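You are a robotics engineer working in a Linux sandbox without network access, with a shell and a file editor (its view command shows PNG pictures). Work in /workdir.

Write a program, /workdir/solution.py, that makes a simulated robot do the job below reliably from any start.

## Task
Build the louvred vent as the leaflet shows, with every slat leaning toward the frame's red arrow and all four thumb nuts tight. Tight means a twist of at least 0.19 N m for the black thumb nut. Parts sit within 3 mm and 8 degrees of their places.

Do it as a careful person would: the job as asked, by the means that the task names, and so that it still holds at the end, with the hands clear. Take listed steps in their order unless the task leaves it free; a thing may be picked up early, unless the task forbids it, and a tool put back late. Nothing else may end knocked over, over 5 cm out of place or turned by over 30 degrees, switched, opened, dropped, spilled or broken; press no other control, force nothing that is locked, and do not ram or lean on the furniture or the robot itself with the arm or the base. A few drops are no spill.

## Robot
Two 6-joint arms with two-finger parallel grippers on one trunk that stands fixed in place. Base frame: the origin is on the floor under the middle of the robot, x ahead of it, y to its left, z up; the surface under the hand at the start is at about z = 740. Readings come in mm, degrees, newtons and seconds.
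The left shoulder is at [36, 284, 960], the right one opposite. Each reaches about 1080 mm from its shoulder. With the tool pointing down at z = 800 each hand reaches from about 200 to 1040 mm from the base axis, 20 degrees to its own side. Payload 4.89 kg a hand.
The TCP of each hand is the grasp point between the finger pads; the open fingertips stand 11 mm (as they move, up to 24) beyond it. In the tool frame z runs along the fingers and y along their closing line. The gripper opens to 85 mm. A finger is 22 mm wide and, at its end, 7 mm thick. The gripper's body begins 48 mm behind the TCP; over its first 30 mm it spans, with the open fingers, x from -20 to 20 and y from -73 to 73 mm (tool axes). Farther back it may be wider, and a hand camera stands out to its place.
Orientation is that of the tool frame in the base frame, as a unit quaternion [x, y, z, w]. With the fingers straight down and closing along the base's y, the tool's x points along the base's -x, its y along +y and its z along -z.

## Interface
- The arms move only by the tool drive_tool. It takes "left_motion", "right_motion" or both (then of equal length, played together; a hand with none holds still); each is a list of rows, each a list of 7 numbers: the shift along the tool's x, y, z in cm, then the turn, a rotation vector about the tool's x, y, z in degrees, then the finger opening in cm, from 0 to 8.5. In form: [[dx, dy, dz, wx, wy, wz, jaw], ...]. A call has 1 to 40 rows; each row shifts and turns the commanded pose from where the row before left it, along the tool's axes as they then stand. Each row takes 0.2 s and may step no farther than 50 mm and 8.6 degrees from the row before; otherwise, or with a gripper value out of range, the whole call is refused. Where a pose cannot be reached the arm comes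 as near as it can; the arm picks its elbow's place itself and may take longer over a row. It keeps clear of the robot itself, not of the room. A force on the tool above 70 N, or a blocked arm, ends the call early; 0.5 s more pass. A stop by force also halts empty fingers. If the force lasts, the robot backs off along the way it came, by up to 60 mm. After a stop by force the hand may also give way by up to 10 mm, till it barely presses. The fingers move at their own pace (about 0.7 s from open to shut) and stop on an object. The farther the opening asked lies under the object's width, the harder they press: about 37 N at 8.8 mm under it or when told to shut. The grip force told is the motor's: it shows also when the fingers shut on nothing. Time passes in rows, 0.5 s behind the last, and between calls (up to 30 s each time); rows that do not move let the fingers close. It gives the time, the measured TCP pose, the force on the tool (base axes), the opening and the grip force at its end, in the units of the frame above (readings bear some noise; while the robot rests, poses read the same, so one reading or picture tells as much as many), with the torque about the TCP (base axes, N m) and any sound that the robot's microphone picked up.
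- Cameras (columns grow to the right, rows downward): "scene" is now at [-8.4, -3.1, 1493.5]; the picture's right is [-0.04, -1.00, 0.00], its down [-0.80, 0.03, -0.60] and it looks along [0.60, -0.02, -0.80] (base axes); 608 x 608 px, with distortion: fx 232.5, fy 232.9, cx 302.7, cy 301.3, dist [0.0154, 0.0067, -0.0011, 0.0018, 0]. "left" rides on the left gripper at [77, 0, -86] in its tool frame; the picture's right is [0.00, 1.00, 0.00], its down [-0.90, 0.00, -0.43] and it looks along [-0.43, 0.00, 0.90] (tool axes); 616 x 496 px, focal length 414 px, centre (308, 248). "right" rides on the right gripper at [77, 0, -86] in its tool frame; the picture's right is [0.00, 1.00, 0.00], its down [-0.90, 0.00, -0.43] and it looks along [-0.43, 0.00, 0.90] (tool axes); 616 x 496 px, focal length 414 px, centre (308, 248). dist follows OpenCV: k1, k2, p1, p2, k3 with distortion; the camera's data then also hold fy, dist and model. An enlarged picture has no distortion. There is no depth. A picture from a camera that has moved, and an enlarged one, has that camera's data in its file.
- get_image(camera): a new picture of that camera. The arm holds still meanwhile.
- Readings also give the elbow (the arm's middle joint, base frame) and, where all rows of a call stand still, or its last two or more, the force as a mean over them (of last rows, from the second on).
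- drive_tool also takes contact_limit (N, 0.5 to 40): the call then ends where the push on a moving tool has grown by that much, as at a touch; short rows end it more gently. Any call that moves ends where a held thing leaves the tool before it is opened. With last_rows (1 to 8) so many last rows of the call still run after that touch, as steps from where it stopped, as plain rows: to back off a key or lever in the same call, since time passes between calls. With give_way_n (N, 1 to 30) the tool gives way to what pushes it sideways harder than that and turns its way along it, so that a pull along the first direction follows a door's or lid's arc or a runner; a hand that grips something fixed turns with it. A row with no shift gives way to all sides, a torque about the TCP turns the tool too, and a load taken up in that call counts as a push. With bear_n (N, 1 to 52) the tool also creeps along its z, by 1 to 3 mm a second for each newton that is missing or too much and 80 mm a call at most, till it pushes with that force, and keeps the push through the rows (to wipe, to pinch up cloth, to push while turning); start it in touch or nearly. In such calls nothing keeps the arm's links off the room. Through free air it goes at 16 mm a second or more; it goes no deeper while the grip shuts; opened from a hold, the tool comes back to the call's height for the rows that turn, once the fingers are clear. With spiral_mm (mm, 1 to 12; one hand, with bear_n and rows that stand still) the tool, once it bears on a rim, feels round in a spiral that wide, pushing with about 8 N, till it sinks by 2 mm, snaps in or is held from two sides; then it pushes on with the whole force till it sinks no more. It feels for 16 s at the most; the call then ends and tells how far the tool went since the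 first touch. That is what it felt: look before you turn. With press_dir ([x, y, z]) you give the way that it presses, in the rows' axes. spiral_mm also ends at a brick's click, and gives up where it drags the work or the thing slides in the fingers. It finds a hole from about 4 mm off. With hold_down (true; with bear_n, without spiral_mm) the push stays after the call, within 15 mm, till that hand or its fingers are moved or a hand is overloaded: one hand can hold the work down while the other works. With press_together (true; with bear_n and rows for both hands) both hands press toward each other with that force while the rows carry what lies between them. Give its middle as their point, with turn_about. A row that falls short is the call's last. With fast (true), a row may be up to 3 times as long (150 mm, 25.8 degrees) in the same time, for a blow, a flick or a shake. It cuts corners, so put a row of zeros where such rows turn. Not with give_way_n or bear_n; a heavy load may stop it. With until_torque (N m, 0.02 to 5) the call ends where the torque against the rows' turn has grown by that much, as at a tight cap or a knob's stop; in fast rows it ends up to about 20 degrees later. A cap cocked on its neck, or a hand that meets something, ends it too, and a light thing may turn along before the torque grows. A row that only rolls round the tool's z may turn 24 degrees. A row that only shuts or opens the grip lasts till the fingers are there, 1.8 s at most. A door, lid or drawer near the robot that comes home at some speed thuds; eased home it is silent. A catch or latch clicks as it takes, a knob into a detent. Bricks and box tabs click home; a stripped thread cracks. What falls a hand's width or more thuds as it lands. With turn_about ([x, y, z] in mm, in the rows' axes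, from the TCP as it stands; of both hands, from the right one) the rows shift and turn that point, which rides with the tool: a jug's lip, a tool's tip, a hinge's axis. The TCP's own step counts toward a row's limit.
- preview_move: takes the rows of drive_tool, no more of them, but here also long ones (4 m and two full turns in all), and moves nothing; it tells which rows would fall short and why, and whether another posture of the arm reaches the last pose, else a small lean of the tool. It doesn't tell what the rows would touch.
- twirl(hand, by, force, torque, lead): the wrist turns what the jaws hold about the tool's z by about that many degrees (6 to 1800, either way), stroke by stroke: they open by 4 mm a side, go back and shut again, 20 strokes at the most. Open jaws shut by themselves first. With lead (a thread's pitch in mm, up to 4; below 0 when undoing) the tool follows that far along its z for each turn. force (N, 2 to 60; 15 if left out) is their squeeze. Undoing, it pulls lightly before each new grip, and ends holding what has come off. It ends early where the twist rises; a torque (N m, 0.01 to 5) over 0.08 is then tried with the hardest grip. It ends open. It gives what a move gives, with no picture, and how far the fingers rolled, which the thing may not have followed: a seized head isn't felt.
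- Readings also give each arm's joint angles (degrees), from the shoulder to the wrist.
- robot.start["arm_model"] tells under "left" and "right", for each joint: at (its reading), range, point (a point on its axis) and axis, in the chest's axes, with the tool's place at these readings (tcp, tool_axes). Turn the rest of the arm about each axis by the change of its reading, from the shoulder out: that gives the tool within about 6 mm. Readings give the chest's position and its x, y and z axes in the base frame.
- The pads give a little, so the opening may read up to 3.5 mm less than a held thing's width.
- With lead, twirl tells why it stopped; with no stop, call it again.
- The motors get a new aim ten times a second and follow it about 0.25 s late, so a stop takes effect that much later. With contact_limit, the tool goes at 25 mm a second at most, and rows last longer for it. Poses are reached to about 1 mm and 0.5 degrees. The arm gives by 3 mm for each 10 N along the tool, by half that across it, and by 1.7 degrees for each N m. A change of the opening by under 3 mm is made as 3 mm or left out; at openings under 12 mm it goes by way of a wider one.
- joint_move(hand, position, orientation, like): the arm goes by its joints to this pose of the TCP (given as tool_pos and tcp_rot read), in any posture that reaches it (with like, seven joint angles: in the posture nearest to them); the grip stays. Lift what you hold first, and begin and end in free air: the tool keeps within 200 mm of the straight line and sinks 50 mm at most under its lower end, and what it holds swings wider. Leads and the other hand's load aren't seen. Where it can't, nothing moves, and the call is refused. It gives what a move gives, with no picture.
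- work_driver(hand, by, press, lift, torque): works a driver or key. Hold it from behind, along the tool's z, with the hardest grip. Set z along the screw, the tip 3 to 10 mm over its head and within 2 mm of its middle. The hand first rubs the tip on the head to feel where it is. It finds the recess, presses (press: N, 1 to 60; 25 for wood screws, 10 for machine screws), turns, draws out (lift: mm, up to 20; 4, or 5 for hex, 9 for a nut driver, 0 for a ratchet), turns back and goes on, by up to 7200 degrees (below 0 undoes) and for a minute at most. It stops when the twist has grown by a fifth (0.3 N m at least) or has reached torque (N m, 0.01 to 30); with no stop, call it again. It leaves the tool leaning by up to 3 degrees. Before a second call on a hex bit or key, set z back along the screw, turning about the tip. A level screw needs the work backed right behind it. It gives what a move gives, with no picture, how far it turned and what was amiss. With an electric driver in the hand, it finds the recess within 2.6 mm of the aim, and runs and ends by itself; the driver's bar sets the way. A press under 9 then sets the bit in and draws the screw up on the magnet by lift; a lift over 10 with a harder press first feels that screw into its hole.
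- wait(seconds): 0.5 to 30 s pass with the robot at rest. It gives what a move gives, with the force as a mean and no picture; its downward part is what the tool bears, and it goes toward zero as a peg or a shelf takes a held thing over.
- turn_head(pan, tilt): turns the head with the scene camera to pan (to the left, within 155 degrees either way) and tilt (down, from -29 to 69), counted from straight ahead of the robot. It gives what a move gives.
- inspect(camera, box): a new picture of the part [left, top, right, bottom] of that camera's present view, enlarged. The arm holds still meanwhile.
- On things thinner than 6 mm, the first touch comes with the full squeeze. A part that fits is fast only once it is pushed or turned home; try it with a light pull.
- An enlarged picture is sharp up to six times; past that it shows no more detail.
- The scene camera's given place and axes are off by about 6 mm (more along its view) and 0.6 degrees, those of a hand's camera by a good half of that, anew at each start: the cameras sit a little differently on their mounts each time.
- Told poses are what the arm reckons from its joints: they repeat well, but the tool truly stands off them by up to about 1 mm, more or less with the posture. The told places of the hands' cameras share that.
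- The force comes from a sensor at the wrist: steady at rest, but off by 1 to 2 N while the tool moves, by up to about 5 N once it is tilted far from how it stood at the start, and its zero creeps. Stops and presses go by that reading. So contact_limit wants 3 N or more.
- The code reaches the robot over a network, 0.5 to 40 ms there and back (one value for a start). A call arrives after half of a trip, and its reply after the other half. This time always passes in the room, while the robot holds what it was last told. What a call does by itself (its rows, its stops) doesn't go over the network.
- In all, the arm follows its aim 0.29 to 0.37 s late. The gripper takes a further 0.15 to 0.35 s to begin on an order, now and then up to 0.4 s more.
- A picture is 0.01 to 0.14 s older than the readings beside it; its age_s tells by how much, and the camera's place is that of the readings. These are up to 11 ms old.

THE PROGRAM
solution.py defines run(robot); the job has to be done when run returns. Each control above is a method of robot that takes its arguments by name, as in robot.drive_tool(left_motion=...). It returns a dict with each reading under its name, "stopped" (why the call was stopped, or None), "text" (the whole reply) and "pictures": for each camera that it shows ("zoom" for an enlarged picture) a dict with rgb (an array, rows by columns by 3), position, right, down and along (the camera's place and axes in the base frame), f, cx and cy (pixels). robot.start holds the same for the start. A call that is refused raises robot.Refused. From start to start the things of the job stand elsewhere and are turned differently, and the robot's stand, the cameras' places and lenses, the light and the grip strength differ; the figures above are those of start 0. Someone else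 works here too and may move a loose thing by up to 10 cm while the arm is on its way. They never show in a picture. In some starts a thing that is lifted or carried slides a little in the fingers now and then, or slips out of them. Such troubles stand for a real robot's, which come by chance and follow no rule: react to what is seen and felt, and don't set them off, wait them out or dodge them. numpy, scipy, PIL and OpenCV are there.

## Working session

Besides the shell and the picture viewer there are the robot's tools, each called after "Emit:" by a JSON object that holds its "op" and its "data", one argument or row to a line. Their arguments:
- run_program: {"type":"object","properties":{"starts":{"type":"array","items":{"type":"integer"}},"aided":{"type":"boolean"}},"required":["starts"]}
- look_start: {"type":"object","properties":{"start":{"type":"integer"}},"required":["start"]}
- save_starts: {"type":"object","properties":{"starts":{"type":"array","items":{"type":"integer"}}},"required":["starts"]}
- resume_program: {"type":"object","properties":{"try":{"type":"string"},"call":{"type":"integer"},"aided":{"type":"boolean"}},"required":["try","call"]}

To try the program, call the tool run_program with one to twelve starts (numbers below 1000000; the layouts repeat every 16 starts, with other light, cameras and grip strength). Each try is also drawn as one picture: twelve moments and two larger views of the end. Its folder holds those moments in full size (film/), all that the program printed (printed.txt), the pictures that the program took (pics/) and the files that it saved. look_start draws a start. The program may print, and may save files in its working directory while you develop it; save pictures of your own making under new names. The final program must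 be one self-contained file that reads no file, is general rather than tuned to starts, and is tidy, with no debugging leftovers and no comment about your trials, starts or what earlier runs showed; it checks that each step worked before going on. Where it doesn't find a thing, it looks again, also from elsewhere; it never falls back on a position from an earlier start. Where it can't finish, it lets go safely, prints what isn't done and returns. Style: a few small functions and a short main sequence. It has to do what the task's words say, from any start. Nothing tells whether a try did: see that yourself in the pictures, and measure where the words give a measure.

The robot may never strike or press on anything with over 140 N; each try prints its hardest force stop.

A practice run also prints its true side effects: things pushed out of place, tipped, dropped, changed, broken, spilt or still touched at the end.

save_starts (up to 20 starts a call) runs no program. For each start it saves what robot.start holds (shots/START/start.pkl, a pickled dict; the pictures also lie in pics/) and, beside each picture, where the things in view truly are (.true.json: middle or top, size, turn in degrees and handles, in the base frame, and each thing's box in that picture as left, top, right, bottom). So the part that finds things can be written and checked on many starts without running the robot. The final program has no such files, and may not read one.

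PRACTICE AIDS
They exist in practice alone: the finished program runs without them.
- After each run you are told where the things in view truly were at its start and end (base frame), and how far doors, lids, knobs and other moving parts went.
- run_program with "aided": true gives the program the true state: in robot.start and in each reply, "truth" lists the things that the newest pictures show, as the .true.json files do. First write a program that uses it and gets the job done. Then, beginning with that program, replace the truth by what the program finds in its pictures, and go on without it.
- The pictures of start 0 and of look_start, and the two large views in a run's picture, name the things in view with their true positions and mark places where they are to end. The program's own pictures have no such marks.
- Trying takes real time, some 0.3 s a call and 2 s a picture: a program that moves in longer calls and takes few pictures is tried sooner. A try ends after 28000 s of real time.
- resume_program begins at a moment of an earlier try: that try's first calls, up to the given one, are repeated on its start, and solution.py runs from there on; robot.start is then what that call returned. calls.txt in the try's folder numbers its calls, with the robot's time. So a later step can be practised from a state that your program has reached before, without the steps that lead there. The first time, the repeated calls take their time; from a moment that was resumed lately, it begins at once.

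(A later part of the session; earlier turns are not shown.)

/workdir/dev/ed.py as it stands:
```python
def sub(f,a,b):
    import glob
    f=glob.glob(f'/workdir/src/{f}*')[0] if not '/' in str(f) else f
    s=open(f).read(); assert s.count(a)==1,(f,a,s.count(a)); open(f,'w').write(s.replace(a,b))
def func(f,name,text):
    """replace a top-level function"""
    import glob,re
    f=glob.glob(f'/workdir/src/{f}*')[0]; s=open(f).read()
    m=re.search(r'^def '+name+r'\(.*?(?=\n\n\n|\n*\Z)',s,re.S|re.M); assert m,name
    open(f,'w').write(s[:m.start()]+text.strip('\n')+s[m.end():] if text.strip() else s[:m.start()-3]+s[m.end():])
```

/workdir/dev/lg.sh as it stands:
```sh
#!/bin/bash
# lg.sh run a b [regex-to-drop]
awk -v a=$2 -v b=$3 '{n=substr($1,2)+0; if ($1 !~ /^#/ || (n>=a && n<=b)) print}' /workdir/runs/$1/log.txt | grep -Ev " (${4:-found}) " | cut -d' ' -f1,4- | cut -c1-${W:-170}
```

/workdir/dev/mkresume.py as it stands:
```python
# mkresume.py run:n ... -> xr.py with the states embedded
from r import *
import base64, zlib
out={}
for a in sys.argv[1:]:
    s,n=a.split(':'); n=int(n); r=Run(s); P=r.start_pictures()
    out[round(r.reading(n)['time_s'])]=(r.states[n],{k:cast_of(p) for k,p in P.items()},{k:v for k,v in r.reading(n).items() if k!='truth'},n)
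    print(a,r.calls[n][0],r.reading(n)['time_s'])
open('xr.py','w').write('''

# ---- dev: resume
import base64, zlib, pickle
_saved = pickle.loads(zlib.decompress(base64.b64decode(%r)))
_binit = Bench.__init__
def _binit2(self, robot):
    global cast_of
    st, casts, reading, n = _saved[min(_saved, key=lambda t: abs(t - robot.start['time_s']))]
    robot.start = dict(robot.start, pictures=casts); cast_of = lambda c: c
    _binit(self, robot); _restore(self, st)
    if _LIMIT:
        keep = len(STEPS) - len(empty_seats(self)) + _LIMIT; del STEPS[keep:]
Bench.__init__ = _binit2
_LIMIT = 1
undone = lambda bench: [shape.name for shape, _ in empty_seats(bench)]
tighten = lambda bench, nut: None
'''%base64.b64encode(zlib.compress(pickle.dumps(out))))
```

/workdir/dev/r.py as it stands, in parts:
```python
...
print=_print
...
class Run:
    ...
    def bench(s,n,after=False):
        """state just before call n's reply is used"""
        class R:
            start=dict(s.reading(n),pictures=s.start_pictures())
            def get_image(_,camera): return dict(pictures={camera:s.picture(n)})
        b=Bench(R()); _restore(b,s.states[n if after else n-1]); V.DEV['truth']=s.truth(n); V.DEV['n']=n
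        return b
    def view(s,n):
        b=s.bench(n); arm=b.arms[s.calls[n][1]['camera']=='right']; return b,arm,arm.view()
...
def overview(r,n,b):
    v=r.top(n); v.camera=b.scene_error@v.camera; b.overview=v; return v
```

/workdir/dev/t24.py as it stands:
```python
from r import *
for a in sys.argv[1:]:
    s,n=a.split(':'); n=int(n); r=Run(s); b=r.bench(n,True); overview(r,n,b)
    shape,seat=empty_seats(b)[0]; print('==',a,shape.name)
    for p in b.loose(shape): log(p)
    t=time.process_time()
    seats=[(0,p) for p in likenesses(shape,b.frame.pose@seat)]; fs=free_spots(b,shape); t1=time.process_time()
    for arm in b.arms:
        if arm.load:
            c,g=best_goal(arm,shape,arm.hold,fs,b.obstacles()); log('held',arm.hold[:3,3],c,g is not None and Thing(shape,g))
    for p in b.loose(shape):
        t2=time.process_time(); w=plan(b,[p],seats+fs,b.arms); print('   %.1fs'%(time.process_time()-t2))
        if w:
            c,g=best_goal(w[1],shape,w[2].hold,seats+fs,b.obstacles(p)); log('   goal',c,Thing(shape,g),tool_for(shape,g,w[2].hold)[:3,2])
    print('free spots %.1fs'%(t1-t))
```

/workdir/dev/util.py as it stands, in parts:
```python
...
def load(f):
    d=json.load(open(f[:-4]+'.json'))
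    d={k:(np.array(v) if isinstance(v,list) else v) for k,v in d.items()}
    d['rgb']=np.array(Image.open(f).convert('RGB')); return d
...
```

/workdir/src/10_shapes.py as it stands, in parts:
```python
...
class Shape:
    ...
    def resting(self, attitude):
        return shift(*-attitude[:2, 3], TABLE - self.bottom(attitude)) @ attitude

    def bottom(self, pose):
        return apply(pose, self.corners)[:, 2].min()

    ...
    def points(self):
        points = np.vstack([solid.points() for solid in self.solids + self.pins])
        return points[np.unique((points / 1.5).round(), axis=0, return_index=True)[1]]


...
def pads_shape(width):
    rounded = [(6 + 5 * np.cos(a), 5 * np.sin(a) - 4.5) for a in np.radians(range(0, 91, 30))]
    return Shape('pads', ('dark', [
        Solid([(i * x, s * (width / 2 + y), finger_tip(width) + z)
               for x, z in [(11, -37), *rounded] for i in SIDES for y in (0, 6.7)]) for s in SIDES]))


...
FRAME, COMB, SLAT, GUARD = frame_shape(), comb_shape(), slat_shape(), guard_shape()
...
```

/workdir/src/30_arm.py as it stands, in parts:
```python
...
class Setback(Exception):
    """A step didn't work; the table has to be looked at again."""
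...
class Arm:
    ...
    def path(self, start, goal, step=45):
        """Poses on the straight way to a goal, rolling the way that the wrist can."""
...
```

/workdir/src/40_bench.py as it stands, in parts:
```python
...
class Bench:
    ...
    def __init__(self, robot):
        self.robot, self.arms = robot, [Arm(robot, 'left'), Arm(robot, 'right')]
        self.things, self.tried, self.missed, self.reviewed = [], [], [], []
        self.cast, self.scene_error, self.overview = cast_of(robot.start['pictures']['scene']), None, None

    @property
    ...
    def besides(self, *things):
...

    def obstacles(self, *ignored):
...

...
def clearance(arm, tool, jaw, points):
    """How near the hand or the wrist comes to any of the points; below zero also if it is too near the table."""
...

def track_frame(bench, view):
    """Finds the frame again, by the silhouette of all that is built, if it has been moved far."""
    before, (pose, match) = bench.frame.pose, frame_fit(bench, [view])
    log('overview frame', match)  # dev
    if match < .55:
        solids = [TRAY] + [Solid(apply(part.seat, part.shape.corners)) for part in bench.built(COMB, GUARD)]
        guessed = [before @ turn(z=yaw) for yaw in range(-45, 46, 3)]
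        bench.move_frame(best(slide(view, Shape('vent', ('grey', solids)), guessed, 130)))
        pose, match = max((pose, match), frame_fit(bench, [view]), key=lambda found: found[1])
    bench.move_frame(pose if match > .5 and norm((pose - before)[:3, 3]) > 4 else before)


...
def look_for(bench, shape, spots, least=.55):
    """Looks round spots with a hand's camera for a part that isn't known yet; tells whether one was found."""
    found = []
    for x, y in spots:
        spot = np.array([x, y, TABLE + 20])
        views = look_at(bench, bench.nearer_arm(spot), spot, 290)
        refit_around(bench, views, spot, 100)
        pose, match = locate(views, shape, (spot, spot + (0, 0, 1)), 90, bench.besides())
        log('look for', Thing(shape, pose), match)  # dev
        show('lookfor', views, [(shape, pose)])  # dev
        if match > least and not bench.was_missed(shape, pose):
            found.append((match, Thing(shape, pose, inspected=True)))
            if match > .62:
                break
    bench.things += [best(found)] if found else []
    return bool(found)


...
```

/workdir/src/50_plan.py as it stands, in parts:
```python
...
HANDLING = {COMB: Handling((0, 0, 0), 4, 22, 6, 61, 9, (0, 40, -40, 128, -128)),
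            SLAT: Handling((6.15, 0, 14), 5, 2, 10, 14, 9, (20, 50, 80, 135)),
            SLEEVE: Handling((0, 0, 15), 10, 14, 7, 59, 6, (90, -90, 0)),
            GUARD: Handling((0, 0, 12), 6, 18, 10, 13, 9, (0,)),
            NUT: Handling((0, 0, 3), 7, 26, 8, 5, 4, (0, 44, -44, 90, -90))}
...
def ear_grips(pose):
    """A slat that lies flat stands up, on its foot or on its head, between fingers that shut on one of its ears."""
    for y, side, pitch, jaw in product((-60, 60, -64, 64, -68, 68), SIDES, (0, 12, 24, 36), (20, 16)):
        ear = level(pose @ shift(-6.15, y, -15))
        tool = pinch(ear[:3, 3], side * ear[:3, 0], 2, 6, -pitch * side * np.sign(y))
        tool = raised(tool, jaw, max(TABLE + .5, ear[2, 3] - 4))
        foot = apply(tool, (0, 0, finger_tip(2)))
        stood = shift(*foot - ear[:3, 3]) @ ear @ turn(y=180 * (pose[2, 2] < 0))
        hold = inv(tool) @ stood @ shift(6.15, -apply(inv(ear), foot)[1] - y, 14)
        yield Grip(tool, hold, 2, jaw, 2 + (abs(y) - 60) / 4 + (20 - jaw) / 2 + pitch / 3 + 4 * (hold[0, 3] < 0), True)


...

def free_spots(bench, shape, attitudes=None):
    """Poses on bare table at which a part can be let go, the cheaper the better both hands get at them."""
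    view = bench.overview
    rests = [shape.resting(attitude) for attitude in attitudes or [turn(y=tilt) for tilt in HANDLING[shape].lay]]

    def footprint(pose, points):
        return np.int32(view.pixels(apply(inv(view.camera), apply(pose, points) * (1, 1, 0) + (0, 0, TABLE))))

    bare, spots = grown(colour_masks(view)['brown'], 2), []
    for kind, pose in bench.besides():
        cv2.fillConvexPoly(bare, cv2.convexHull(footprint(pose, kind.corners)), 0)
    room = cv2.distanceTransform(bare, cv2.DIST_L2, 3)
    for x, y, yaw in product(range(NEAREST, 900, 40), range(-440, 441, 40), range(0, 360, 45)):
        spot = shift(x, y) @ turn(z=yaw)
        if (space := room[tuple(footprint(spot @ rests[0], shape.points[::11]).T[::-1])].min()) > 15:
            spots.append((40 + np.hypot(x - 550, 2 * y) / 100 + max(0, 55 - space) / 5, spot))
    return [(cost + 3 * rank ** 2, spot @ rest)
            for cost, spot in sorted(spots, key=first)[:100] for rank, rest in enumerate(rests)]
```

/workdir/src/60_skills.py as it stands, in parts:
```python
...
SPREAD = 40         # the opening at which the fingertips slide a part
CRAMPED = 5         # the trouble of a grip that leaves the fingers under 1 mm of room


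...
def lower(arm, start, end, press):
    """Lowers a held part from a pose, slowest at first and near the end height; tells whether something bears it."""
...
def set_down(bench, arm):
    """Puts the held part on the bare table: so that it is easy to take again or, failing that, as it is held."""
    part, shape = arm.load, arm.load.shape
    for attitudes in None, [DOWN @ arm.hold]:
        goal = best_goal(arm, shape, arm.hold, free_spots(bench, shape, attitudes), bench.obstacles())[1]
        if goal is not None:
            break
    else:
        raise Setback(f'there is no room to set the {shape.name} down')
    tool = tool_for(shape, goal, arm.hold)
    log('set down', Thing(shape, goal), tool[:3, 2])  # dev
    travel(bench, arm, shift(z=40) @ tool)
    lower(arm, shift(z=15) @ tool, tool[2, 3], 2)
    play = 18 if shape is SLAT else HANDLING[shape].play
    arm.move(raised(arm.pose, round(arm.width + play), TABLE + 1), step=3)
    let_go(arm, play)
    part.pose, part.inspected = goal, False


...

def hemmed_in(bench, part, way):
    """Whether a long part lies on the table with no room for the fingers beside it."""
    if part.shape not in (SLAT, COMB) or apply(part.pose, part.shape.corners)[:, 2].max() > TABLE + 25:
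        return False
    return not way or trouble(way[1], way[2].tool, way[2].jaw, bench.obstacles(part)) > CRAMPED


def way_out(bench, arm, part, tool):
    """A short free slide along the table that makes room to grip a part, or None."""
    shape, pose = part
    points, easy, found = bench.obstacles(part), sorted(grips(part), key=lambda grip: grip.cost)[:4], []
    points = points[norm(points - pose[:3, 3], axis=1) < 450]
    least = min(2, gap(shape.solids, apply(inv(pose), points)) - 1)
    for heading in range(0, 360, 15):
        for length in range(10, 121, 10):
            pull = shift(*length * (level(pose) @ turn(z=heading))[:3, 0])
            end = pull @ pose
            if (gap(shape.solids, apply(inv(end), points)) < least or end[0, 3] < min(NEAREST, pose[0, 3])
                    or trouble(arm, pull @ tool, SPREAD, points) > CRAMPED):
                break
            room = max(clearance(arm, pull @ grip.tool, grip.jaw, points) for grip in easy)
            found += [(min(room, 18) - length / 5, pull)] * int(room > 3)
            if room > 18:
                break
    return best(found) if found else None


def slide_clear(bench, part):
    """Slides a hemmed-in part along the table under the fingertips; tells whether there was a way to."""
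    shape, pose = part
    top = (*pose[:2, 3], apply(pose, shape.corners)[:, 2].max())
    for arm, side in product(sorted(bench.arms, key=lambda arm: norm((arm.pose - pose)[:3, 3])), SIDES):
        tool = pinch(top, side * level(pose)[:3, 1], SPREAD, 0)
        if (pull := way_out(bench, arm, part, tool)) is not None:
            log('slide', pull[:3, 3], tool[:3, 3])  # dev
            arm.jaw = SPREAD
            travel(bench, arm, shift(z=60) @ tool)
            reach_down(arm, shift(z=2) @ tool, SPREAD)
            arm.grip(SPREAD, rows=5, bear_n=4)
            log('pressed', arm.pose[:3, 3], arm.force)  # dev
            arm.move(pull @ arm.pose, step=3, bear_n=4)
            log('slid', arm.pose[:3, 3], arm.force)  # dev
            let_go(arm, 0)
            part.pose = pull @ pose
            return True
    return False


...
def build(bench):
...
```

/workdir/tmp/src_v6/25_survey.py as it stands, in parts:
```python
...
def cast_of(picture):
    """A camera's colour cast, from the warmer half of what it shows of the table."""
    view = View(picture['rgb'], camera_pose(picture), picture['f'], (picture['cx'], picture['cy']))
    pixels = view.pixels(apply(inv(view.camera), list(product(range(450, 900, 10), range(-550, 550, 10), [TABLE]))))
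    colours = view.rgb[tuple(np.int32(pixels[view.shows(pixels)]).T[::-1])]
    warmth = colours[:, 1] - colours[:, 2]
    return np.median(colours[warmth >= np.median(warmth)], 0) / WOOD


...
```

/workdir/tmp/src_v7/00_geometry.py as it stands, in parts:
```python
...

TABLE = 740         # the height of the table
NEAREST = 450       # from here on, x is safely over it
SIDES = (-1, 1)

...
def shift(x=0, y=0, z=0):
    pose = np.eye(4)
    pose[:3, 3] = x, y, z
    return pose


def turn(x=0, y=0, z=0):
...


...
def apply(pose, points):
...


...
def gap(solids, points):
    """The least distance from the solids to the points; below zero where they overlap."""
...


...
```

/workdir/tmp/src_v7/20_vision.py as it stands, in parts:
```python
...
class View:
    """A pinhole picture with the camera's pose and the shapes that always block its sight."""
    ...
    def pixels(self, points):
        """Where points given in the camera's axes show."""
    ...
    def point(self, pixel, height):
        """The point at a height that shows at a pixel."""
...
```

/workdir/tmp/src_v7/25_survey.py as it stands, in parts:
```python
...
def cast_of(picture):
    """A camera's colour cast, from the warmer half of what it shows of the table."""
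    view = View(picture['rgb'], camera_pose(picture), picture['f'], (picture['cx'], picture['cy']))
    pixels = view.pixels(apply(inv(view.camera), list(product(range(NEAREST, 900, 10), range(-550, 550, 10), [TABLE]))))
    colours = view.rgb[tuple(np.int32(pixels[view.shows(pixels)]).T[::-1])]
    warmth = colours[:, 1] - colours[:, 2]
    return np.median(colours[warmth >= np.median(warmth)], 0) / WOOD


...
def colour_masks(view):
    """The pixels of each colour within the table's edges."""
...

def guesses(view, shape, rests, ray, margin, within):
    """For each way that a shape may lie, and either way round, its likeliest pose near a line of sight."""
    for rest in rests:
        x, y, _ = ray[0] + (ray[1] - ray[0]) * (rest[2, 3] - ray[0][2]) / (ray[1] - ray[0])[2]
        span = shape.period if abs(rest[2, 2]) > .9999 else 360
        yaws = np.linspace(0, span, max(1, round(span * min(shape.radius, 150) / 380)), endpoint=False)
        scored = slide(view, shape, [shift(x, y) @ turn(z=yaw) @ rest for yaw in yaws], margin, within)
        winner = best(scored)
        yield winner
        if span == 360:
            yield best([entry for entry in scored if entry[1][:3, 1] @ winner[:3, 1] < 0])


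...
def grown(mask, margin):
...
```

View /workdir/tmp/m.png

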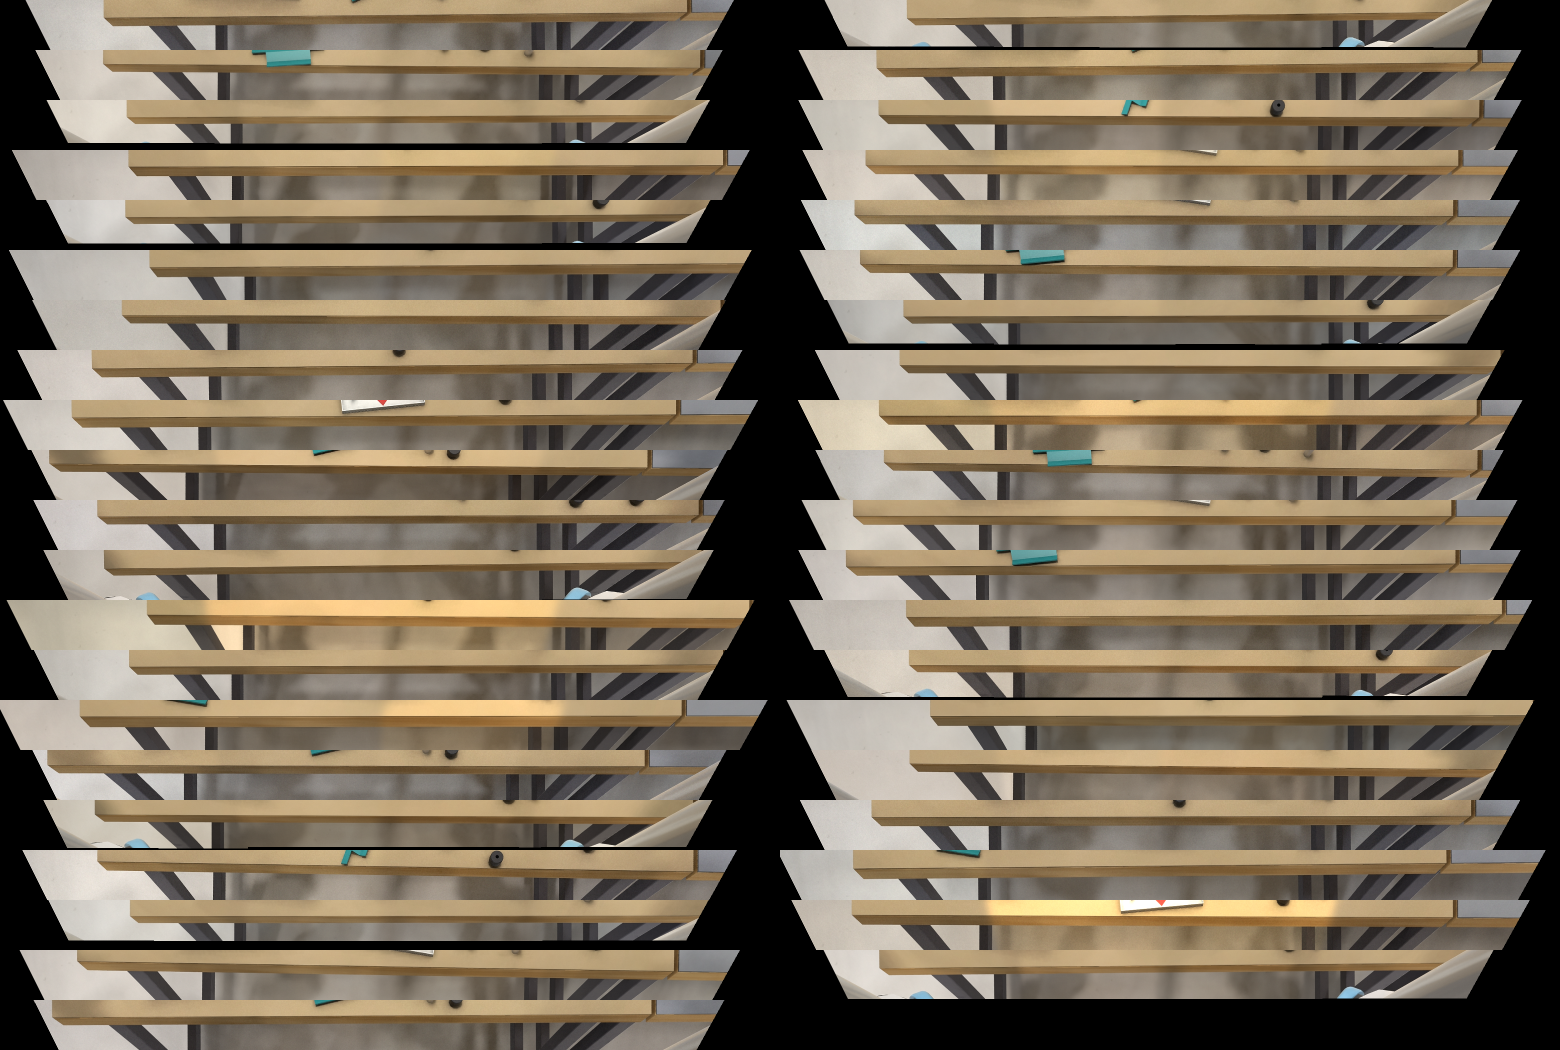

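```bash
cd /workdir/dev; export OMP_NUM_THREADS=1 PYTHONPATH=.:$PYTHONPATH; cat > /tmp/e.py <<'EOF'
from ed import *
sub('25','''def guesses(''','''def front_edge(view):
    """The x at which the table begins: the longest line across the view where its top gives way to its darker face."""
    blue = cv2.GaussianBlur(view.rgb[..., 2], (0, 0), 1)
    darker = (blue[4:] < .88 * blue[:-4]) & (blue[4:] > 20) & colour_masks(view)['brown'][:-4]
    way, angle = cv2.HoughLines(np.uint8(darker), 1, .002, 1, min_theta=1.5, max_theta=1.64)[0, 0]
    column = view.centre[0]
    return view.point(np.array([column, (way - column * np.cos(angle)) / np.sin(angle)]), TABLE)[0]


def guesses(''')
EOF
python /tmp/e.py; cat > t39.py <<'EOF'
from r import *
o=[]
for f in sorted(glob.glob('/workdir/tmp/tops/*.pkl')):
    rgb,cam,foc,cen,rack=pickle.load(open(f,'rb')); v=View(rgb,cam,foc,cen)
    o.append(round(rack[0,3]-front_edge(v)))
print(o)
EOF
python t39.py; W=190 ./lg.sh 031_start1008 130 330 'found|overview|at grip|frame|last|hold|survey|gripped|lifted|stopped' | grep -v '^#\(1[6-9]\|2[0-3]\)'
```

```text
[291, 292, 293, 292, 292, 293, 292, 293, 294, 291, 292, 292, 292, 292, 293, 292, 292, 293, 292, 293, 292, 292, 293, 292, 291, 291, 292, 293, 293, 292, 292, 292, 292, 292, 292, 293, 292, 293, 293, 293, 293]
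#136 PRINT Looking again: the slat has slipped out
#142 look for slat [780.9 228.2 764.8] yaw -80.1 tilt 64.7 pitch 1.3 0.83
#151 ===== slat [-46.35   0.    28.  ]
#151 plan 0.78 [slat [775.2 194.2 769.1] yaw -90.0 tilt 2.2 pitch 0.1 m0.79 left [-0.02  6.15 33.11] [ 0.  0. -1.] [2 13 0.00 False]]
#155 inspect slat [775.3 192.9 769.1] yaw -90.0 tilt 1.7 pitch -0.1 0.75
#155 plan 0.80 [slat [775.3 192.9 769.1] yaw -90.0 tilt 1.7 pitch -0.1 m0.79 left [ 0.01  6.15 33.11] [-0.  0. -1.] [2 13 0.00 False]]
#241 lowered, short by -0.91 [-2.   1.2  8.5] [0.07 0.06 0.03]
#247 seat [ 0.14 -0.12  0.88] [-0.29  2.74  0.05] 0.77 slat [ 743.  -122.7  768.9] yaw -92.6 tilt 2.7 pitch -0.3
#247 ===== slat [37.65  0.   28.  ]
#247 plan 9.23 [slat [732.3  74.6 753.7] yaw 102.0 tilt 40.2 pitch -0.1 m0.86 left [-14.97   6.15  33.14] [ 0.13 -0.63 -0.76] [2 13 7.20 False]]
#251 inspect slat [732.3  73.2 751.9] yaw 101.8 tilt 40.9 pitch -0.0 0.85
#251 plan 9.19 [slat [732.3  73.2 751.9] yaw 101.8 tilt 40.9 pitch -0.0 m0.86 left [60.    6.15 10.11] [ 0.  0. -1.] [2 20 2.00 True]]
#251 slide [-39.16  -8.17   0.  ] [732.34  73.17 785.88]
#257 pressed [733.   73.1 783.3] [-0.3 -0.3  1. ]
#258 slid [692.7  65.6 771.5] [-0.3 -0.1  0.9]
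#260 PRINT Looking again: a slat had to be slid clear first
#269 ===== slat [37.65  0.   28.  ]
#269 plan 4.61 [slat [732.8  64.6 743.8] yaw 97.8 tilt 65.0 pitch 0.2 m0.90 left [60.    6.15 10.11] [ 0.  0. -1.] [2 20 2.00 True]]
#273 inspect slat [732.8  64.2 743.9] yaw 97.7 tilt 65.1 pitch -0.0 0.88
#273 plan 4.65 [slat [732.8  64.2 743.9] yaw 97.7 tilt 65.1 pitch -0.0 m0.90 left [60.    6.15 10.11] [ 0.  0. -1.] [2 20 2.00 True]]
#287 lowered, short by -0.95 [-1.7  3.4  7.2] [0.19 0.06 0.  ]
#293 seat [ 0.2   1.45 -0.03] [-0.02  2.87  0.1 ] 0.76 slat [ 743.6 -143.8  768. ] yaw -92.5 tilt 2.9 pitch -0.0
#293 ===== slat [58.65  0.   28.  ]
#293 plan 11.52 [slat [886.5  60.4 743.9] yaw -11.5 tilt 65.1 pitch 0.1 m0.89 left [60.    6.15 10.11] [ 0.  0. -1.] [2 20 2.00 True]]
#297 inspect slat [886.7  59.9 744. ] yaw -11.7 tilt 65.2 pitch 0.3 0.89
#297 plan 12.61 [slat [886.7  59.9 744. ] yaw -11.7 tilt 65.2 pitch 0.3 m0.89 left [60.    6.15 10.11] [ 0.  0. -1.] [2 20 2.00 True]]
#297 slide [4.49 8.94 0.  ] [886.65  59.85 770.21]
#302 pressed [886.4  60.4 770.4] [-1.  -0.2  4.8]
#303 slid [891.   68.9 770.5] [-0.5 -2.4  4.9]
#305 PRINT Looking again: a slat had to be slid clear first
#314 ===== slat [58.65  0.   28.  ]
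#314 plan 5.42 [slat [888.6  65.  744. ] yaw -11.7 tilt 65.2 pitch 0.3 m0.89 left [60.    6.15 10.11] [ 0.  0. -1.] [2 20 2.00 True]]
#318 inspect slat [889.1  64.  744.2] yaw -11.9 tilt 65.1 pitch 0.2 0.90
#318 plan 5.48 [slat [889.1  64.  744.2] yaw -11.9 tilt 65.1 pitch 0.2 m0.89 left [60.    6.15 10.11] [ 0.  0. -1.] [2 20 2.00 True]]
```

```bash
cd /workdir/dev; export OMP_NUM_THREADS=1 PYTHONPATH=.:$PYTHONPATH; cat > /tmp/e.py <<'EOF'
from ed import *
sub('00','TABLE = 740         # the height of the table\nNEAREST = 450       # from here on, x is safely over it\n','TABLE = 740\n')
sub('25','range(NEAREST, 900, 10)','range(450, 900, 10)')
func('50','free_spots','''def free_spots(bench, shape, attitudes=None):
    """Poses on bare table at which a part can be let go, the cheaper the better both hands get at them."""
    view = bench.overview
    rests = [shape.resting(attitude) for attitude in attitudes or [turn(y=tilt) for tilt in HANDLING[shape].lay]]

    def footprint(pose, points):
        return np.int32(view.pixels(apply(inv(view.camera), apply(pose, points) * (1, 1, 0) + (0, 0, TABLE))))

    bare, spots = grown(colour_masks(view)['brown'], 2), []
    bare[footprint(shift(bench.front + 25), [(0, 0, 0)])[0, 1]:] = 0
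    for kind, pose in bench.besides():
        cv2.fillConvexPoly(bare, cv2.convexHull(footprint(pose, kind.corners)), 0)
    room = cv2.distanceTransform(bare, cv2.DIST_L2, 3)
    for x, y, yaw in product(range(450, 900, 40), range(-440, 441, 40), range(0, 360, 45)):
        spot = shift(x, y) @ turn(z=yaw)
        if (space := room[tuple(footprint(spot @ rests[0], shape.points[::11]).T[::-1])].min()) > 15:
            spots.append((40 + np.hypot(x - 550, 2 * y) / 100 + max(0, 55 - space) / 5, spot))
    return [(cost + 3 * rank ** 2, spot @ rest)
            for cost, spot in sorted(spots, key=first)[:100] for rank, rest in enumerate(rests)]
''')
sub('40','''        self.cast, self.scene_error, self.overview = cast_of(robot.start['pictures']['scene']), None, None
''','''        self.cast = cast_of(robot.start['pictures']['scene'])
        self.scene_error = self.overview = self.front = None
''')
sub('40','''    track_frame(bench, view)
''','''    bench.front = front_edge(view)
    track_frame(bench, view)
''')
sub('60','end[0, 3] < min(NEAREST, pose[0, 3])','end[0, 3] < nearest')
sub('60','''    least = min(2, gap(shape.solids, apply(inv(pose), points)) - 1)
''','''    least, nearest = min(2, gap(shape.solids, apply(inv(pose), points)) - 1), min(bench.front + 70, pose[0, 3] - 3)
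''')
sub('60','SPREAD, points) > CRAMPED):','SPREAD, points) > 5):')
sub('60','''CRAMPED = 5         # the trouble of a grip that leaves the fingers under 1 mm of room
''','')
func('60','hemmed_in','''def hemmed_in(bench, part, way):
    """Whether a long part lies on the table with no room for the fingers, or with little after a failed try."""
    shape, pose = part
    if shape not in (SLAT, COMB) or apply(pose, shape.corners)[:, 2].max() > TABLE + 25:
        return False
    failed = any(norm((tool - pose)[:2, 3]) < shape.radius for tool in bench.tried)
    return not way or clearance(way[1], way[2].tool, way[2].jaw, bench.obstacles(part)) < (3 if failed else -1)
''')
sub('60','''rows=5, bear_n=4)''','''rows=5, bear_n=8)''')
sub('60','''step=3, bear_n=4)''','''step=3, bear_n=8)''')
sub('60','''    lower(arm, shift(z=15) @ tool, tool[2, 3], 2)
''','''    if not lower(arm, shift(z=15) @ tool, tool[2, 3], 2):
        raise Setback(f'nothing bears the {shape.name} where it was to be set down')
''')
EOF
python /tmp/e.py; cd ../runs; grep -h -A4 'set down [a-z]* \[' 0[23]*/log.txt | grep 'lowered' | cut -d' ' -f7-12 | awk '{print $1}' | sort -n | tr '\n' ' '; echo;  grep -h -A3 'set down [a-z]* \[' 031*/log.txt 021*/log.txt | cut -c1-130 | grep -v PRINT
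```

```text
-8.46 -4.23 -3.67 -2.85 -2.44 -1.95 -1.81 -1.75 -0.80 -0.63 -0.56 -0.47 -0.28 0.15 0.23 0.27 0.35 0.36 0.69 0.96 8.96 12.46 13.95 14.73 20.04 23.65 
#343 604s c81 set down slat [610.    0.  756.8] yaw 0.0 tilt 20.0 pitch 0.0 [-0.34  0.   -0.94]
#347 615s c82 stopped [627.3  15.2 786.7] [0.8 0.7 0. ] 1.9 the force on the tool changed 
#348 617s c82 lowered, short by 0.36 [0.7 1.  0.5] [-0.13  0.12  0.06]
--
#299 558s c77 set down slat [650.    0.  756.8] yaw 0.0 tilt 20.0 pitch 0.0 [-0.33 -0.26 -0.91]
#303 571s c77 stopped [667.3   5.6 785.5] [ 0.4  0.1 -1.4] 2.1 the force on the tool changed 
#304 573s c77 lowered, short by 0.15 [0.1 0.6 2.5] [-0.08  0.3   0.04]
--
#352 662s c83 set down slat [690.  160.  756.8] yaw 180.0 tilt 20.0 pitch 0.0 [ 0.33  0.21 -0.92]
#356 675s c83 stopped [692.   96.1 767.5] [ 0.2 -0.4  1.3] 2.1 the force on the tool changed
#357 677s c83 lowered, short by -1.81 [ 0.1 -0.4  1. ] [0.   0.07 0.04]
--
#536 1004s c123 set down sleeve [650.   0. 763.] yaw 90.0 tilt 0.0 pitch 0.0 [ 0.   -0.59 -0.81]
#541 1020s c123 stopped [650.    6.4 791.6] [0.3 0.1 1. ] 12.9 the force on the tool changed
#542 1022s c123 lowered, short by 0.27 [ 0.5 -0.5  0.5] [-0.02  0.03 -0.05]
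#554 1030s c124 overview frame 0.72
--
#330 603s c84 set down slat [450.    0.  748.7] yaw 0.0 tilt 50.0 pitch 0.0 [ 0.37  0.01 -0.93]
#334 618s c84 lowered, short by -8.46 [ 1.2  1.3 -2.1] [-0.24  0.05 -0.06]
#346 627s c85 overview frame 0.67
--
#279 519s c87 set down slat [490.    0.  756.8] yaw -45.0 tilt 20.0 pitch 0.0 [-0.24  0.24 -0.94]
#283 533s c87 stopped [446.3 -40.6 782.6] [-1.1 -2.1 -0.8] 2.2 the force on the tool changed 
#284 535s c87 lowered, short by 13.95 [-1.2 -1.8  1.7] [ 0.36  0.05 -0.11]
#296 544s c88 overview frame 0.65
--
#282 552s c75 set down slat [610.    0.  756.8] yaw 0.0 tilt 20.0 pitch 0.0 [-0.34 -0.   -0.94]
#286 564s c75 stopped [627.6  -0.7 786.5] [-0.4  0.7 -0.2] 2.1 the force on the tool changed
#287 566s c75 lowered, short by 0.23 [0.  0.4 1.8] [-0.05  0.06  0.01]
```

```bash
cd /workdir/dev; X='found|overview|survey'; W=180 ./lg.sh 031_start1019 172 235 "$X"; echo; W=180 ./lg.sh 031_start1019 470 560 "$X|frame"; echo;  W=180 ./lg.sh 031_start1010 408 445 "$X"
```

```text
#174 frame -0.1 -0.1 -0.0 -0.0 0.0 -0.0 0.57 frame [866.6 -39.9 740. ] yaw -90.3 tilt 0.0 pitch -0.0
#174 seat [ 0.6  -0.35 -0.35] [0.   2.48 0.15] 0.75 slat [866.4 -15.2 767.6] yaw -90.2 tilt 2.5 pitch -0.0
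#174 ===== slat [-4.35  0.   28.  ]
#174 plan 4.13 [slat [826.5 508.8 743.7] yaw 93.6 tilt 65.3 pitch 0.1 m0.88 left [60.    6.15 10.11] [ 0.  0. -1.] [2 20 2.00 True]]
#178 inspect slat [825.8 509.3 743.6] yaw 93.6 tilt 65.2 pitch 0.1 0.92
#178 plan 4.12 [slat [825.8 509.3 743.6] yaw 93.6 tilt 65.2 pitch 0.1 m0.88 left [60.    6.15 10.11] [ 0.  0. -1.] [2 20 2.00 True]]
#180 last look slat [825.7 509.3 743.6] yaw 93.7 tilt 65.3 pitch 0.2 0.92
#183 at grip [-0.7   0.23 -0.66] [ 0.3  0.9 -0.3]
#184 stopped [887.6 497.7 770. ] [-0.3  0.7  0.6] 0.0 the held thing left the tool; 
#184 gripped 0.0 [-0.3  0.7  0.6]
#186 PRINT Looking again: the fingers have no hold of the slat
#195 ===== slat [-4.35  0.   28.  ]
#195 plan 4.12 [slat [827.6 493.5 743.7] yaw 93.2 tilt 65.1 pitch 0.1 m0.88 left [60.    6.15 10.11] [ 0.  0. -1.] [2 20 2.00 True]]
#199 inspect slat [826.7 494.2 743.5] yaw 93.2 tilt 65.2 pitch 0.0 0.91
#199 plan 4.11 [slat [826.7 494.2 743.5] yaw 93.2 tilt 65.2 pitch 0.0 m0.88 left [60.    6.15 10.11] [ 0.  0. -1.] [2 20 2.00 True]]
#201 last look slat [826.8 494.1 743.5] yaw 93.2 tilt 65.2 pitch 0.0 0.91
#205 at grip [ 0.46 -0.19 -0.66] [-0.8  0.7 -0.2]
#206 stopped [887.1 481.5 764.3] [-0.3  0.5  0.4] 0.0 the held thing left the tool; 
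#206 gripped 0.0 [-0.3  0.5  0.4]
#208 PRINT Looking again: the fingers have no hold of the slat
#217 ===== slat [-4.35  0.   28.  ]
#217 plan 4.10 [slat [829.9 476.5 743.5] yaw 85.1 tilt 65.5 pitch 0.1 m0.91 left [60.    6.15 10.11] [ 0.  0. -1.] [2 20 2.00 True]]
#221 inspect slat [829.  476.8 743.7] yaw 85.1 tilt 65.1 pitch 0.1 0.91
#221 plan 4.09 [slat [829.  476.8 743.7] yaw 85.1 tilt 65.1 pitch 0.1 m0.91 left [60.    6.15 10.11] [ 0.  0. -1.] [2 20 2.00 True]]
#223 last look slat [829.2 476.9 743.7] yaw 85.2 tilt 65.0 pitch 0.1 0.92
#226 at grip [0.42 0.2  0.24] [ 0.6  0.9 -0.2]
#227 gripped 2.1 [1.3 0.6 2.1]
#228 lifted 2.1 [-0.1 -0.1 -1.6] [ 0.   -0.03 -0.01]
#230 hold -0.0 0.0 1.9 0.3 0.0 0.1 0.63 0.69 
#230 frame 0.3 0.4 0.0 -0.0 0.0 0.0 0.46 frame [867.  -40.2 740. ] yaw -90.3 tilt 0.0 pitch -0.0
#233 stopped [807.3 -29.4 785.3] [0.8 0.7 0.5] 2.1 the force on the tool changed 
#234 lowered, short by -1.66 [-0.8  1.5  7.5] [-0.08  0.23  0.  ]

#472 stopped [ 808.5 -143.   842.8] [0.3 0.5 1.1] 13.6 the force on the tool changed
#473 lowered, short by 46.16 [-0.4  0.5  5. ] [-0.15  0.08 -0.05]
#474 stopped [ 808.6 -143.9  796.6] [0.1 0.8 1.8] 13.1 it sank and bears again, or i
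#474 spiral -0.04 [0.1 0.8 1.8]
#480 seat [-0.25  0.21  0.48] [-0.01  0.01 -0.  ] 0.75 sleeve [ 808.7 -143.4  767.4] yaw -90.3 tilt 0.0 pitch -0.0
#480 ===== sleeve [-104.   58.   27.]
#480 plan 10.17 [sleeve [ 793.2 -257.3  763. ] yaw -0.1 tilt 0.0 pitch 0.0 m0.88 right [ 7.5   0.   27.28] [ 0.48  0.13 -0.87] [14 25 4.63 False]]
#484 inspect sleeve [ 793.3 -257.4  763.8] yaw -0.0 tilt 0.0 pitch -0.2 0.80
#484 plan 10.20 [sleeve [ 793.3 -257.4  763.8] yaw -0.0 tilt 0.0 pitch -0.2 m0.88 right [-7.47 -0.   27.29] [ 0.35 -0.36 -0.87] [14 25 4.65 False]]
#486 last look sleeve [ 794.1 -259.   763.3] yaw -0.1 tilt -1.4 pitch -3.1 0.92
#489 at grip [ 1.06 -0.03 -0.66] [-0.5  0.2 -0.1]
#490 gripped 12.9 [-0.8 -0.1  0.5]
#491 lifted 12.9 [-0.9 -0.4 -0.2] [ 0.   -0.1   0.02]
#493 hold -2.4 0.0 -0.4 -0.0 -9.2 -0.0 0.58 0.85 
#496 stopped [919.1  62.9 854.5] [-1.7  0.2  1.2] 12.9 the force on the tool changed
#497 lowered, short by 59.11 [-2.4 -0.1  6.7] [-0.04 -0.21 -0.06]
#499 hold -0.0 0.0 -0.0 -0.1 -0.0 -0.0 0.97 0.97 
#501 stopped [919.1  63.4 854.5] [-1.7  0.4  1.1] 12.9 the force on the tool changed
#502 lowered, short by 59.11 [-2.3  0.2  6.1] [-0.09 -0.19 -0.08]
#504 hold -0.0 0.0 -0.0 -0.0 -0.0 -0.0 0.97 0.97 
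#508 stopped [919.9  62.3 854.5] [-1.5  0.2  0.5] 12.9 the force on the tool changed
#509 lowered, short by 59.11 [-2.6 -0.3  5.5] [-0.03 -0.3  -0.03]
#511 hold 0.0 0.0 -0.0 -0.0 -0.0 -0.0 0.97 0.97 
#514 stopped [919.1  64.7 854.6] [-2.2  0.1  0.8] 12.9 the force on the tool changed
#515 lowered, short by 59.21 [-2.7  0.3  6. ] [-0.11 -0.29 -0.08]
#517 hold 0.0 0.0 0.0 -0.0 -0.0 -0.0 0.97 0.97 
#520 stopped [920.4  63.  854.5] [-1.5  0.8  0.7] 12.9 the force on the tool changed
#521 lowered, short by 59.01 [-1.6  0.4  5.9] [-0.1  -0.2  -0.07]
#523 hold -0.0 -0.0 -0.0 -0.0 -0.0 -0.0 0.97 0.97 
#525 stopped [917.9  64.  854.5] [-1.6  0.3  0.6] 12.9 the force on the tool changed
#526 lowered, short by 59.11 [-2.4 -0.3  5.8] [-0.05 -0.21 -0.05]
#527 PRINT Looking again: the sleeve does not go in
#536 set down sleeve [650.   0. 763.] yaw 90.0 tilt 0.0 pitch 0.0 [ 0.   -0.59 -0.81]
#541 stopped [650.    6.4 791.6] [0.3 0.1 1. ] 12.9 the force on the tool changed
#542 lowered, short by 0.27 [ 0.5 -0.5  0.5] [-0.02  0.03 -0.05]
#554 ===== sleeve [-104.   58.   27.]
#554 plan 3.14 [sleeve [650.5  -4.9 763. ] yaw 90.0 tilt -0.0 pitch 0.0 m0.88 left [-3.88 -0.   28.77] [-0.13  0.22 -0.97] [14 25 1.76 False]]
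#558 inspect sleeve [650.1  -4.9 762.6] yaw 90.2 tilt -0.1 pitch -0.0 0.88
#558 plan 3.13 [sleeve [650.1  -4.9 762.6] yaw 90.2 tilt -0.1 pitch -0.0 m0.88 left [ 3.87 -0.   28.78] [ 0.07  0.25 -0.97] [14 25 1.76 False]]
#560 last look sleeve [650.2  -4.9 762.5] yaw 90.3 tilt -0.1 pitch 0.0 0.88

#409 frame 0.2 -0.3 0.0 -0.0 0.0 -0.0 0.64 frame [674.3 -78.2 740.1] yaw -101.7 tilt -0.0 pitch -0.0
#409 seat [ 0.82 -0.03  1.6 ] [-0.13  1.42 -0.03] 0.52 slat [ 662.2 -136.4  769.7] yaw -101.8 tilt 1.4 pitch -0.1
#409 seat [ 0.6  -0.19  1.94] [-0.22  0.4  -0.17] 0.73 slat [ 657.8 -156.7  770.1] yaw -101.9 tilt 0.4 pitch -0.2
#409 seat [0.13 0.56 1.41] [0.22 0.93 0.07] 0.76 slat [688.5 -12.5 769.5] yaw -101.7 tilt 0.9 pitch 0.2
#409 seat [0.45 0.25 1.61] [-0.23  2.16  0.02] 0.80 slat [683.9 -33.3 769.7] yaw -101.7 tilt 2.1 pitch -0.2
#409 seat [1.12 0.57 2.05] [ 0.26 -0.6   0.08] 0.61 slat [ 667.  -116.3  770.2] yaw -101.6 tilt -0.6 pitch 0.3
#409 seat [0.72 0.09 2.11] [-0.29  2.69  0.21] 0.70 slat [675.1 -74.7 770.2] yaw -101.5 tilt 2.7 pitch -0.3
#409 seat [0.7  0.23 2.1 ] [0.12 1.64 0.14] 0.73 slat [671.  -95.2 770.2] yaw -101.6 tilt 1.6 pitch 0.1
#409 seat [0.85 0.88 1.92] [ 0.07  3.24 -0.07] 0.77 slat [680.2 -54.4 770. ] yaw -101.8 tilt 3.2 pitch 0.1
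#409 seat [-0.08 -0.11  1.39] [-0.    0.03  0.  ] 0.73 sleeve [638.6  35.5 768.5] yaw -101.7 tilt 0.0 pitch -0.0
#409 seat [ 0.11 -0.11  0.7 ] [ 0.04  0.03 -0.  ] 0.77 sleeve [752.1  11.8 767.8] yaw -101.7 tilt 0.0 pitch 0.0
#409 seat [-0.73  0.31  1.27] [-0.05  0.03 -0.  ] 0.73 sleeve [ 596.8 -167.6  768.4] yaw -101.7 tilt 0.0 pitch -0.1
#409 seat [-0.38 -0.27  0.38] [ 0.06 -0.05 -0.  ] 0.75 sleeve [ 709.8 -191.4  767.5] yaw -101.7 tilt -0.1 pitch 0.1
#409 plan 0.23 [guard [ 801.2 -419.6  740. ] yaw 103.3 tilt -0.0 pitch 0.0 m0.93 right [-0.01 -0.   30.21] [-0.  0. -1.] [18 29 0.00 False]]
#413 inspect guard [ 801.  -420.1  741.2] yaw 103.2 tilt -0.0 pitch 0.0 0.88
#413 plan 0.22 [guard [ 801.  -420.1  741.2] yaw 103.2 tilt -0.0 pitch 0.0 m0.93 right [-0.01  0.   30.21] [-0.  0. -1.] [18 29 0.00 False]]
#415 last look guard [ 801.1 -420.3  741.1] yaw 103.3 tilt 0.0 pitch -0.1 0.83
#419 at grip [ 0.29 -0.19 -0.82] [1.  0.  0.7]
#420 gripped 0.0 [0.8 0.  0.6]
#422 PRINT Looking again: the fingers have no hold of the guard
#431 ===== guard [ 0.  0. 50.]
#431 plan 0.02 [guard [ 766.1 -491.3  740. ] yaw 103.8 tilt -0.0 pitch 0.0 m0.93 right [-0.    0.   30.21] [-0.  0. -1.] [18 29 0.00 False]]
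#435 inspect guard [ 765.7 -492.   741. ] yaw 103.7 tilt 0.0 pitch 0.1 0.88
#435 plan 0.02 [guard [ 765.7 -492.   741. ] yaw 103.7 tilt 0.0 pitch 0.1 m0.93 right [-0.02  0.   30.21] [ 0. -0. -1.] [18 29 0.00 False]]
#437 last look guard [ 765.8 -492.1  741. ] yaw 103.7 tilt 0.1 pitch -0.1 0.86
#441 at grip [-0.2  -0.34 -0.3 ] [ 0.6 -0.1  0.4]
#442 gripped 18.0 [ 0.7 -0.2  0.4]
#443 lifted 18.0 [ 0.8 -0.1 -4.5] [0.01 0.11 0.01]
#445 hold -0.0 0.1 0.7 -0.2 -0.0 0.1 0.52 0.90 
```

```bash
cd /workdir/dev; export OMP_NUM_THREADS=1 PYTHONPATH=.:$PYTHONPATH; cat > t40.py <<'EOF'
from r import *
rows=[]
for d in sorted(glob.glob('/workdir/runs/0[23]*')):
    try: c=pickle.load(open(d+'/calls.pkl','rb'))
    except Exception: continue
    for i,(n,k,rep) in enumerate(c):
        if n=='drive_tool' and k.get('bear_n')==3 and isinstance(rep,dict):
            s='left' if 'left_motion' in k else 'right'; p=c[i-1][2]
            R=Rotation.from_quat(p[s+'_tcp_rot']).as_matrix()
            T=shift(*p[s+'_tool_pos']); T[:3,:3]=R; z=pads_shape(round(p[s+'_grip_width'])).bottom(T)-TABLE
            if z<3: rows.append((z,rep[s+'_tool_pos'][2]-p[s+'_tool_pos'][2],rep[s+'_grip_width'],rep[s+'_grasp_force'],p[s+'_force'][2],os.path.basename(d),i))
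print(len(rows)); a=np.array([r[:5] for r in rows]); ok=(a[:,2]>1)&(a[:,2]<4)
print('ok',ok.sum(),'z',np.percentile(a[ok,0],[0,10,50,90,100]),'rise',np.percentile(a[ok,1],[0,10,50,90,100]))
for r_,o in zip(rows,ok):
    if not o: print(np.round(r_[:5],1),r_[5:])
for lo,hi in((-2,0),(0,.5),(.5,1),(1,3)):
    m=(a[:,0]>=lo)&(a[:,0]<hi); print(lo,hi,m.sum(),ok[m].sum(),a[m&ok,1].mean().round(1),a[m,4].mean().round(1))
EOF
python t40.py
```

```text
128
ok 123 z [-0.64 -0.17  0.31  1.01  1.82] rise [0.6  3.72 6.1  6.7  7.7 ]
[ 2.3  1.  11.9 37.  -0.2] ('021_start51', 331)
[ 1.8  0.1 13.3 25.4  0.7] ('023_start400', 395)
[ 0.8  4.7  0.  31.8 -0.7] ('023_start501', 812)
[ 1.1  4.2  0.  30.5 -0.3] ('031_start1019', 184)
[ 1.  -1.5  0.  30.7 -0.2] ('031_start1019', 206)
-2 0 26 26 5.2 0.5
0 0.5 56 56 5.8 0.5
0.5 1 29 28 5.8 0.5
1 3 17 13 5.8 0.4
```

```bash
cd /workdir/dev; export OMP_NUM_THREADS=1 PYTHONPATH=.:$PYTHONPATH; cat > /tmp/e.py <<'EOF'
from ed import *
sub('50','max(TABLE + .5, ear[2, 3] - 4)','max(TABLE - .3, ear[2, 3] - 4.5)')
sub('40','''        self.cast = cast_of(robot.start['pictures']['scene'])
        self.scene_error = self.overview = self.front = None
''','''        self.cast, self.front = cast_of(robot.start['pictures']['scene']), 0
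        self.scene_error = self.overview = None
''')
sub('40','if match > least and not bench.was_missed','if match > least and pose[0, 3] > bench.front and not bench.was_missed')
sub('/workdir/dev/r.py','b.overview=v; return v','b.overview=v; b.front=front_edge(v); return v')
EOF
python /tmp/e.py; python t24.py 031_start1020:330 031_start1019:178 031_start1019:299 | cut -c1-220; cd ..
./build.sh dev dev/x2.py
```

```text
== 031_start1020:330 slat
#330 0s c3 slat [797.2 119.  749.1] yaw 146.3 tilt 71.1 pitch 0.1
#330 0s c4 held [59.87 16.21 20.72] 49.88 slat [650.  200.  748.7] yaw 0.0 tilt 50.0 pitch 0.0
#330 0s c4 plan 4.71 [slat [797.2 119.  749.1] yaw 146.3 tilt 71.1 pitch 0.1 left [60.    6.15 10.11] [ 0.  0. -1.] [2 20 2.00 True]]
   0.2s
#330 0s c4    goal 0.82 slat [591.9 -43.7 768. ] yaw -174.4 tilt 0.0 pitch -0.0 [ 0.  0. -1.]
free spots 0.6s
== 031_start1019:178 slat
#178 0s c7 slat [825.8 509.3 743.6] yaw 93.6 tilt 65.2 pitch 0.1 m0.88
#178 0s c7 slat [1044.7  360.6  743.9] yaw 91.6 tilt 65.1 pitch 0.3 m0.86
#178 0s c7 slat [974.  136.2 757. ] yaw 98.2 tilt 17.9 pitch -0.1 m0.82
#178 0s c7 slat [874.9 183.4 768.6] yaw -90.0 tilt 1.8 pitch 0.1 m0.79
#178 0s c7 slat [875.  346.6 769.4] yaw 90.0 tilt 2.5 pitch 0.1 m0.76
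#178 0s c8 plan 4.12 [slat [825.8 509.3 743.6] yaw 93.6 tilt 65.2 pitch 0.1 m0.88 left [60.    6.15 10.11] [ 0.  0. -1.] [2 20 2.00 True]]
   0.1s
#178 0s c8    goal 0.83 slat [866.7 -35.6 768. ] yaw -90.3 tilt 0.0 pitch -0.0 [-0.  0. -1.]
#178 0s c8 plan 57.07 [slat [1044.7  360.6  743.9] yaw 91.6 tilt 65.1 pitch 0.3 m0.86 left [-60.38   6.15  22.63] [ 0.21  0.01 -0.98] [2 20 10.00 True]]
   0.3s
#178 0s c8    goal 44.63 slat [690.    0.  756.8] yaw 0.0 tilt 20.0 pitch 0.0 [-0.33 -0.21 -0.92]
#178 0s c9 plan 52.53 [slat [974.  136.2 757. ] yaw 98.2 tilt 17.9 pitch -0.1 m0.82 left [ 3.59 -6.15 32.64] [ 0.3  -0.26 -0.92] [2 13 4.81 False]]
   1.1s
#178 0s c9    goal 45.07 slat [690.    0.  756.8] yaw 0.0 tilt 20.0 pitch 0.0 [-0.33 -0.26 -0.91]
#178 0s c10 plan 5.85 [slat [874.9 183.4 768.6] yaw -90.0 tilt 1.8 pitch 0.1 m0.79 left [ 3.59  6.15 32.64] [ 0.26  0.   -0.97] [2 13 1.74 False]]
   0.4s
#178 0s c10    goal 2.73 slat [866.7 -35.6 768. ] yaw -90.3 tilt 0.0 pitch -0.0 [ 0.26 -0.   -0.97]
#178 0s c10 plan 5.57 [slat [875.  346.6 769.4] yaw 90.0 tilt 2.5 pitch 0.1 m0.76 left [-3.6  -6.15 32.64] [-0.26 -0.   -0.97] [2 13 1.74 False]]
   0.4s
#178 0s c10    goal 2.73 slat [866.7 -35.6 768. ] yaw -90.3 tilt 0.0 pitch -0.0 [ 0.26 -0.   -0.97]
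free spots 0.6s
== 031_start1019:299 slat
#299 0s c12 slat [1044.7  360.7  743.9] yaw 91.6 tilt 65.1 pitch 0.3 m0.86
#299 0s c12 slat [974.3 136.7 757.7] yaw 98.1 tilt 17.9 pitch -0.0 m0.82
#299 0s c12 held [ 2.94 -6.15 32.77] 45.09 slat [690.    0.  756.8] yaw 0.0 tilt 20.0 pitch 0.0
#299 0s c13 plan 57.07 [slat [1044.7  360.7  743.9] yaw 91.6 tilt 65.1 pitch 0.3 m0.86 left [-60.38   6.15  22.63] [ 0.21  0.01 -0.98] [2 20 10.00 True]]
   0.3s
#299 0s c13    goal 44.63 slat [690.    0.  756.8] yaw 0.0 tilt 20.0 pitch 0.0 [-0.33 -0.21 -0.92]
#299 0s c14 plan 52.55 [slat [974.3 136.7 757.7] yaw 98.1 tilt 17.9 pitch -0.0 m0.82 left [ 3.62 -6.15 32.63] [ 0.3  -0.26 -0.92] [2 13 4.81 False]]
   1.1s
#299 0s c14    goal 45.09 slat [690.    0.  756.8] yaw 0.0 tilt 20.0 pitch 0.0 [-0.33 -0.26 -0.91]
free spots 0.6s
1781 solution.py
```

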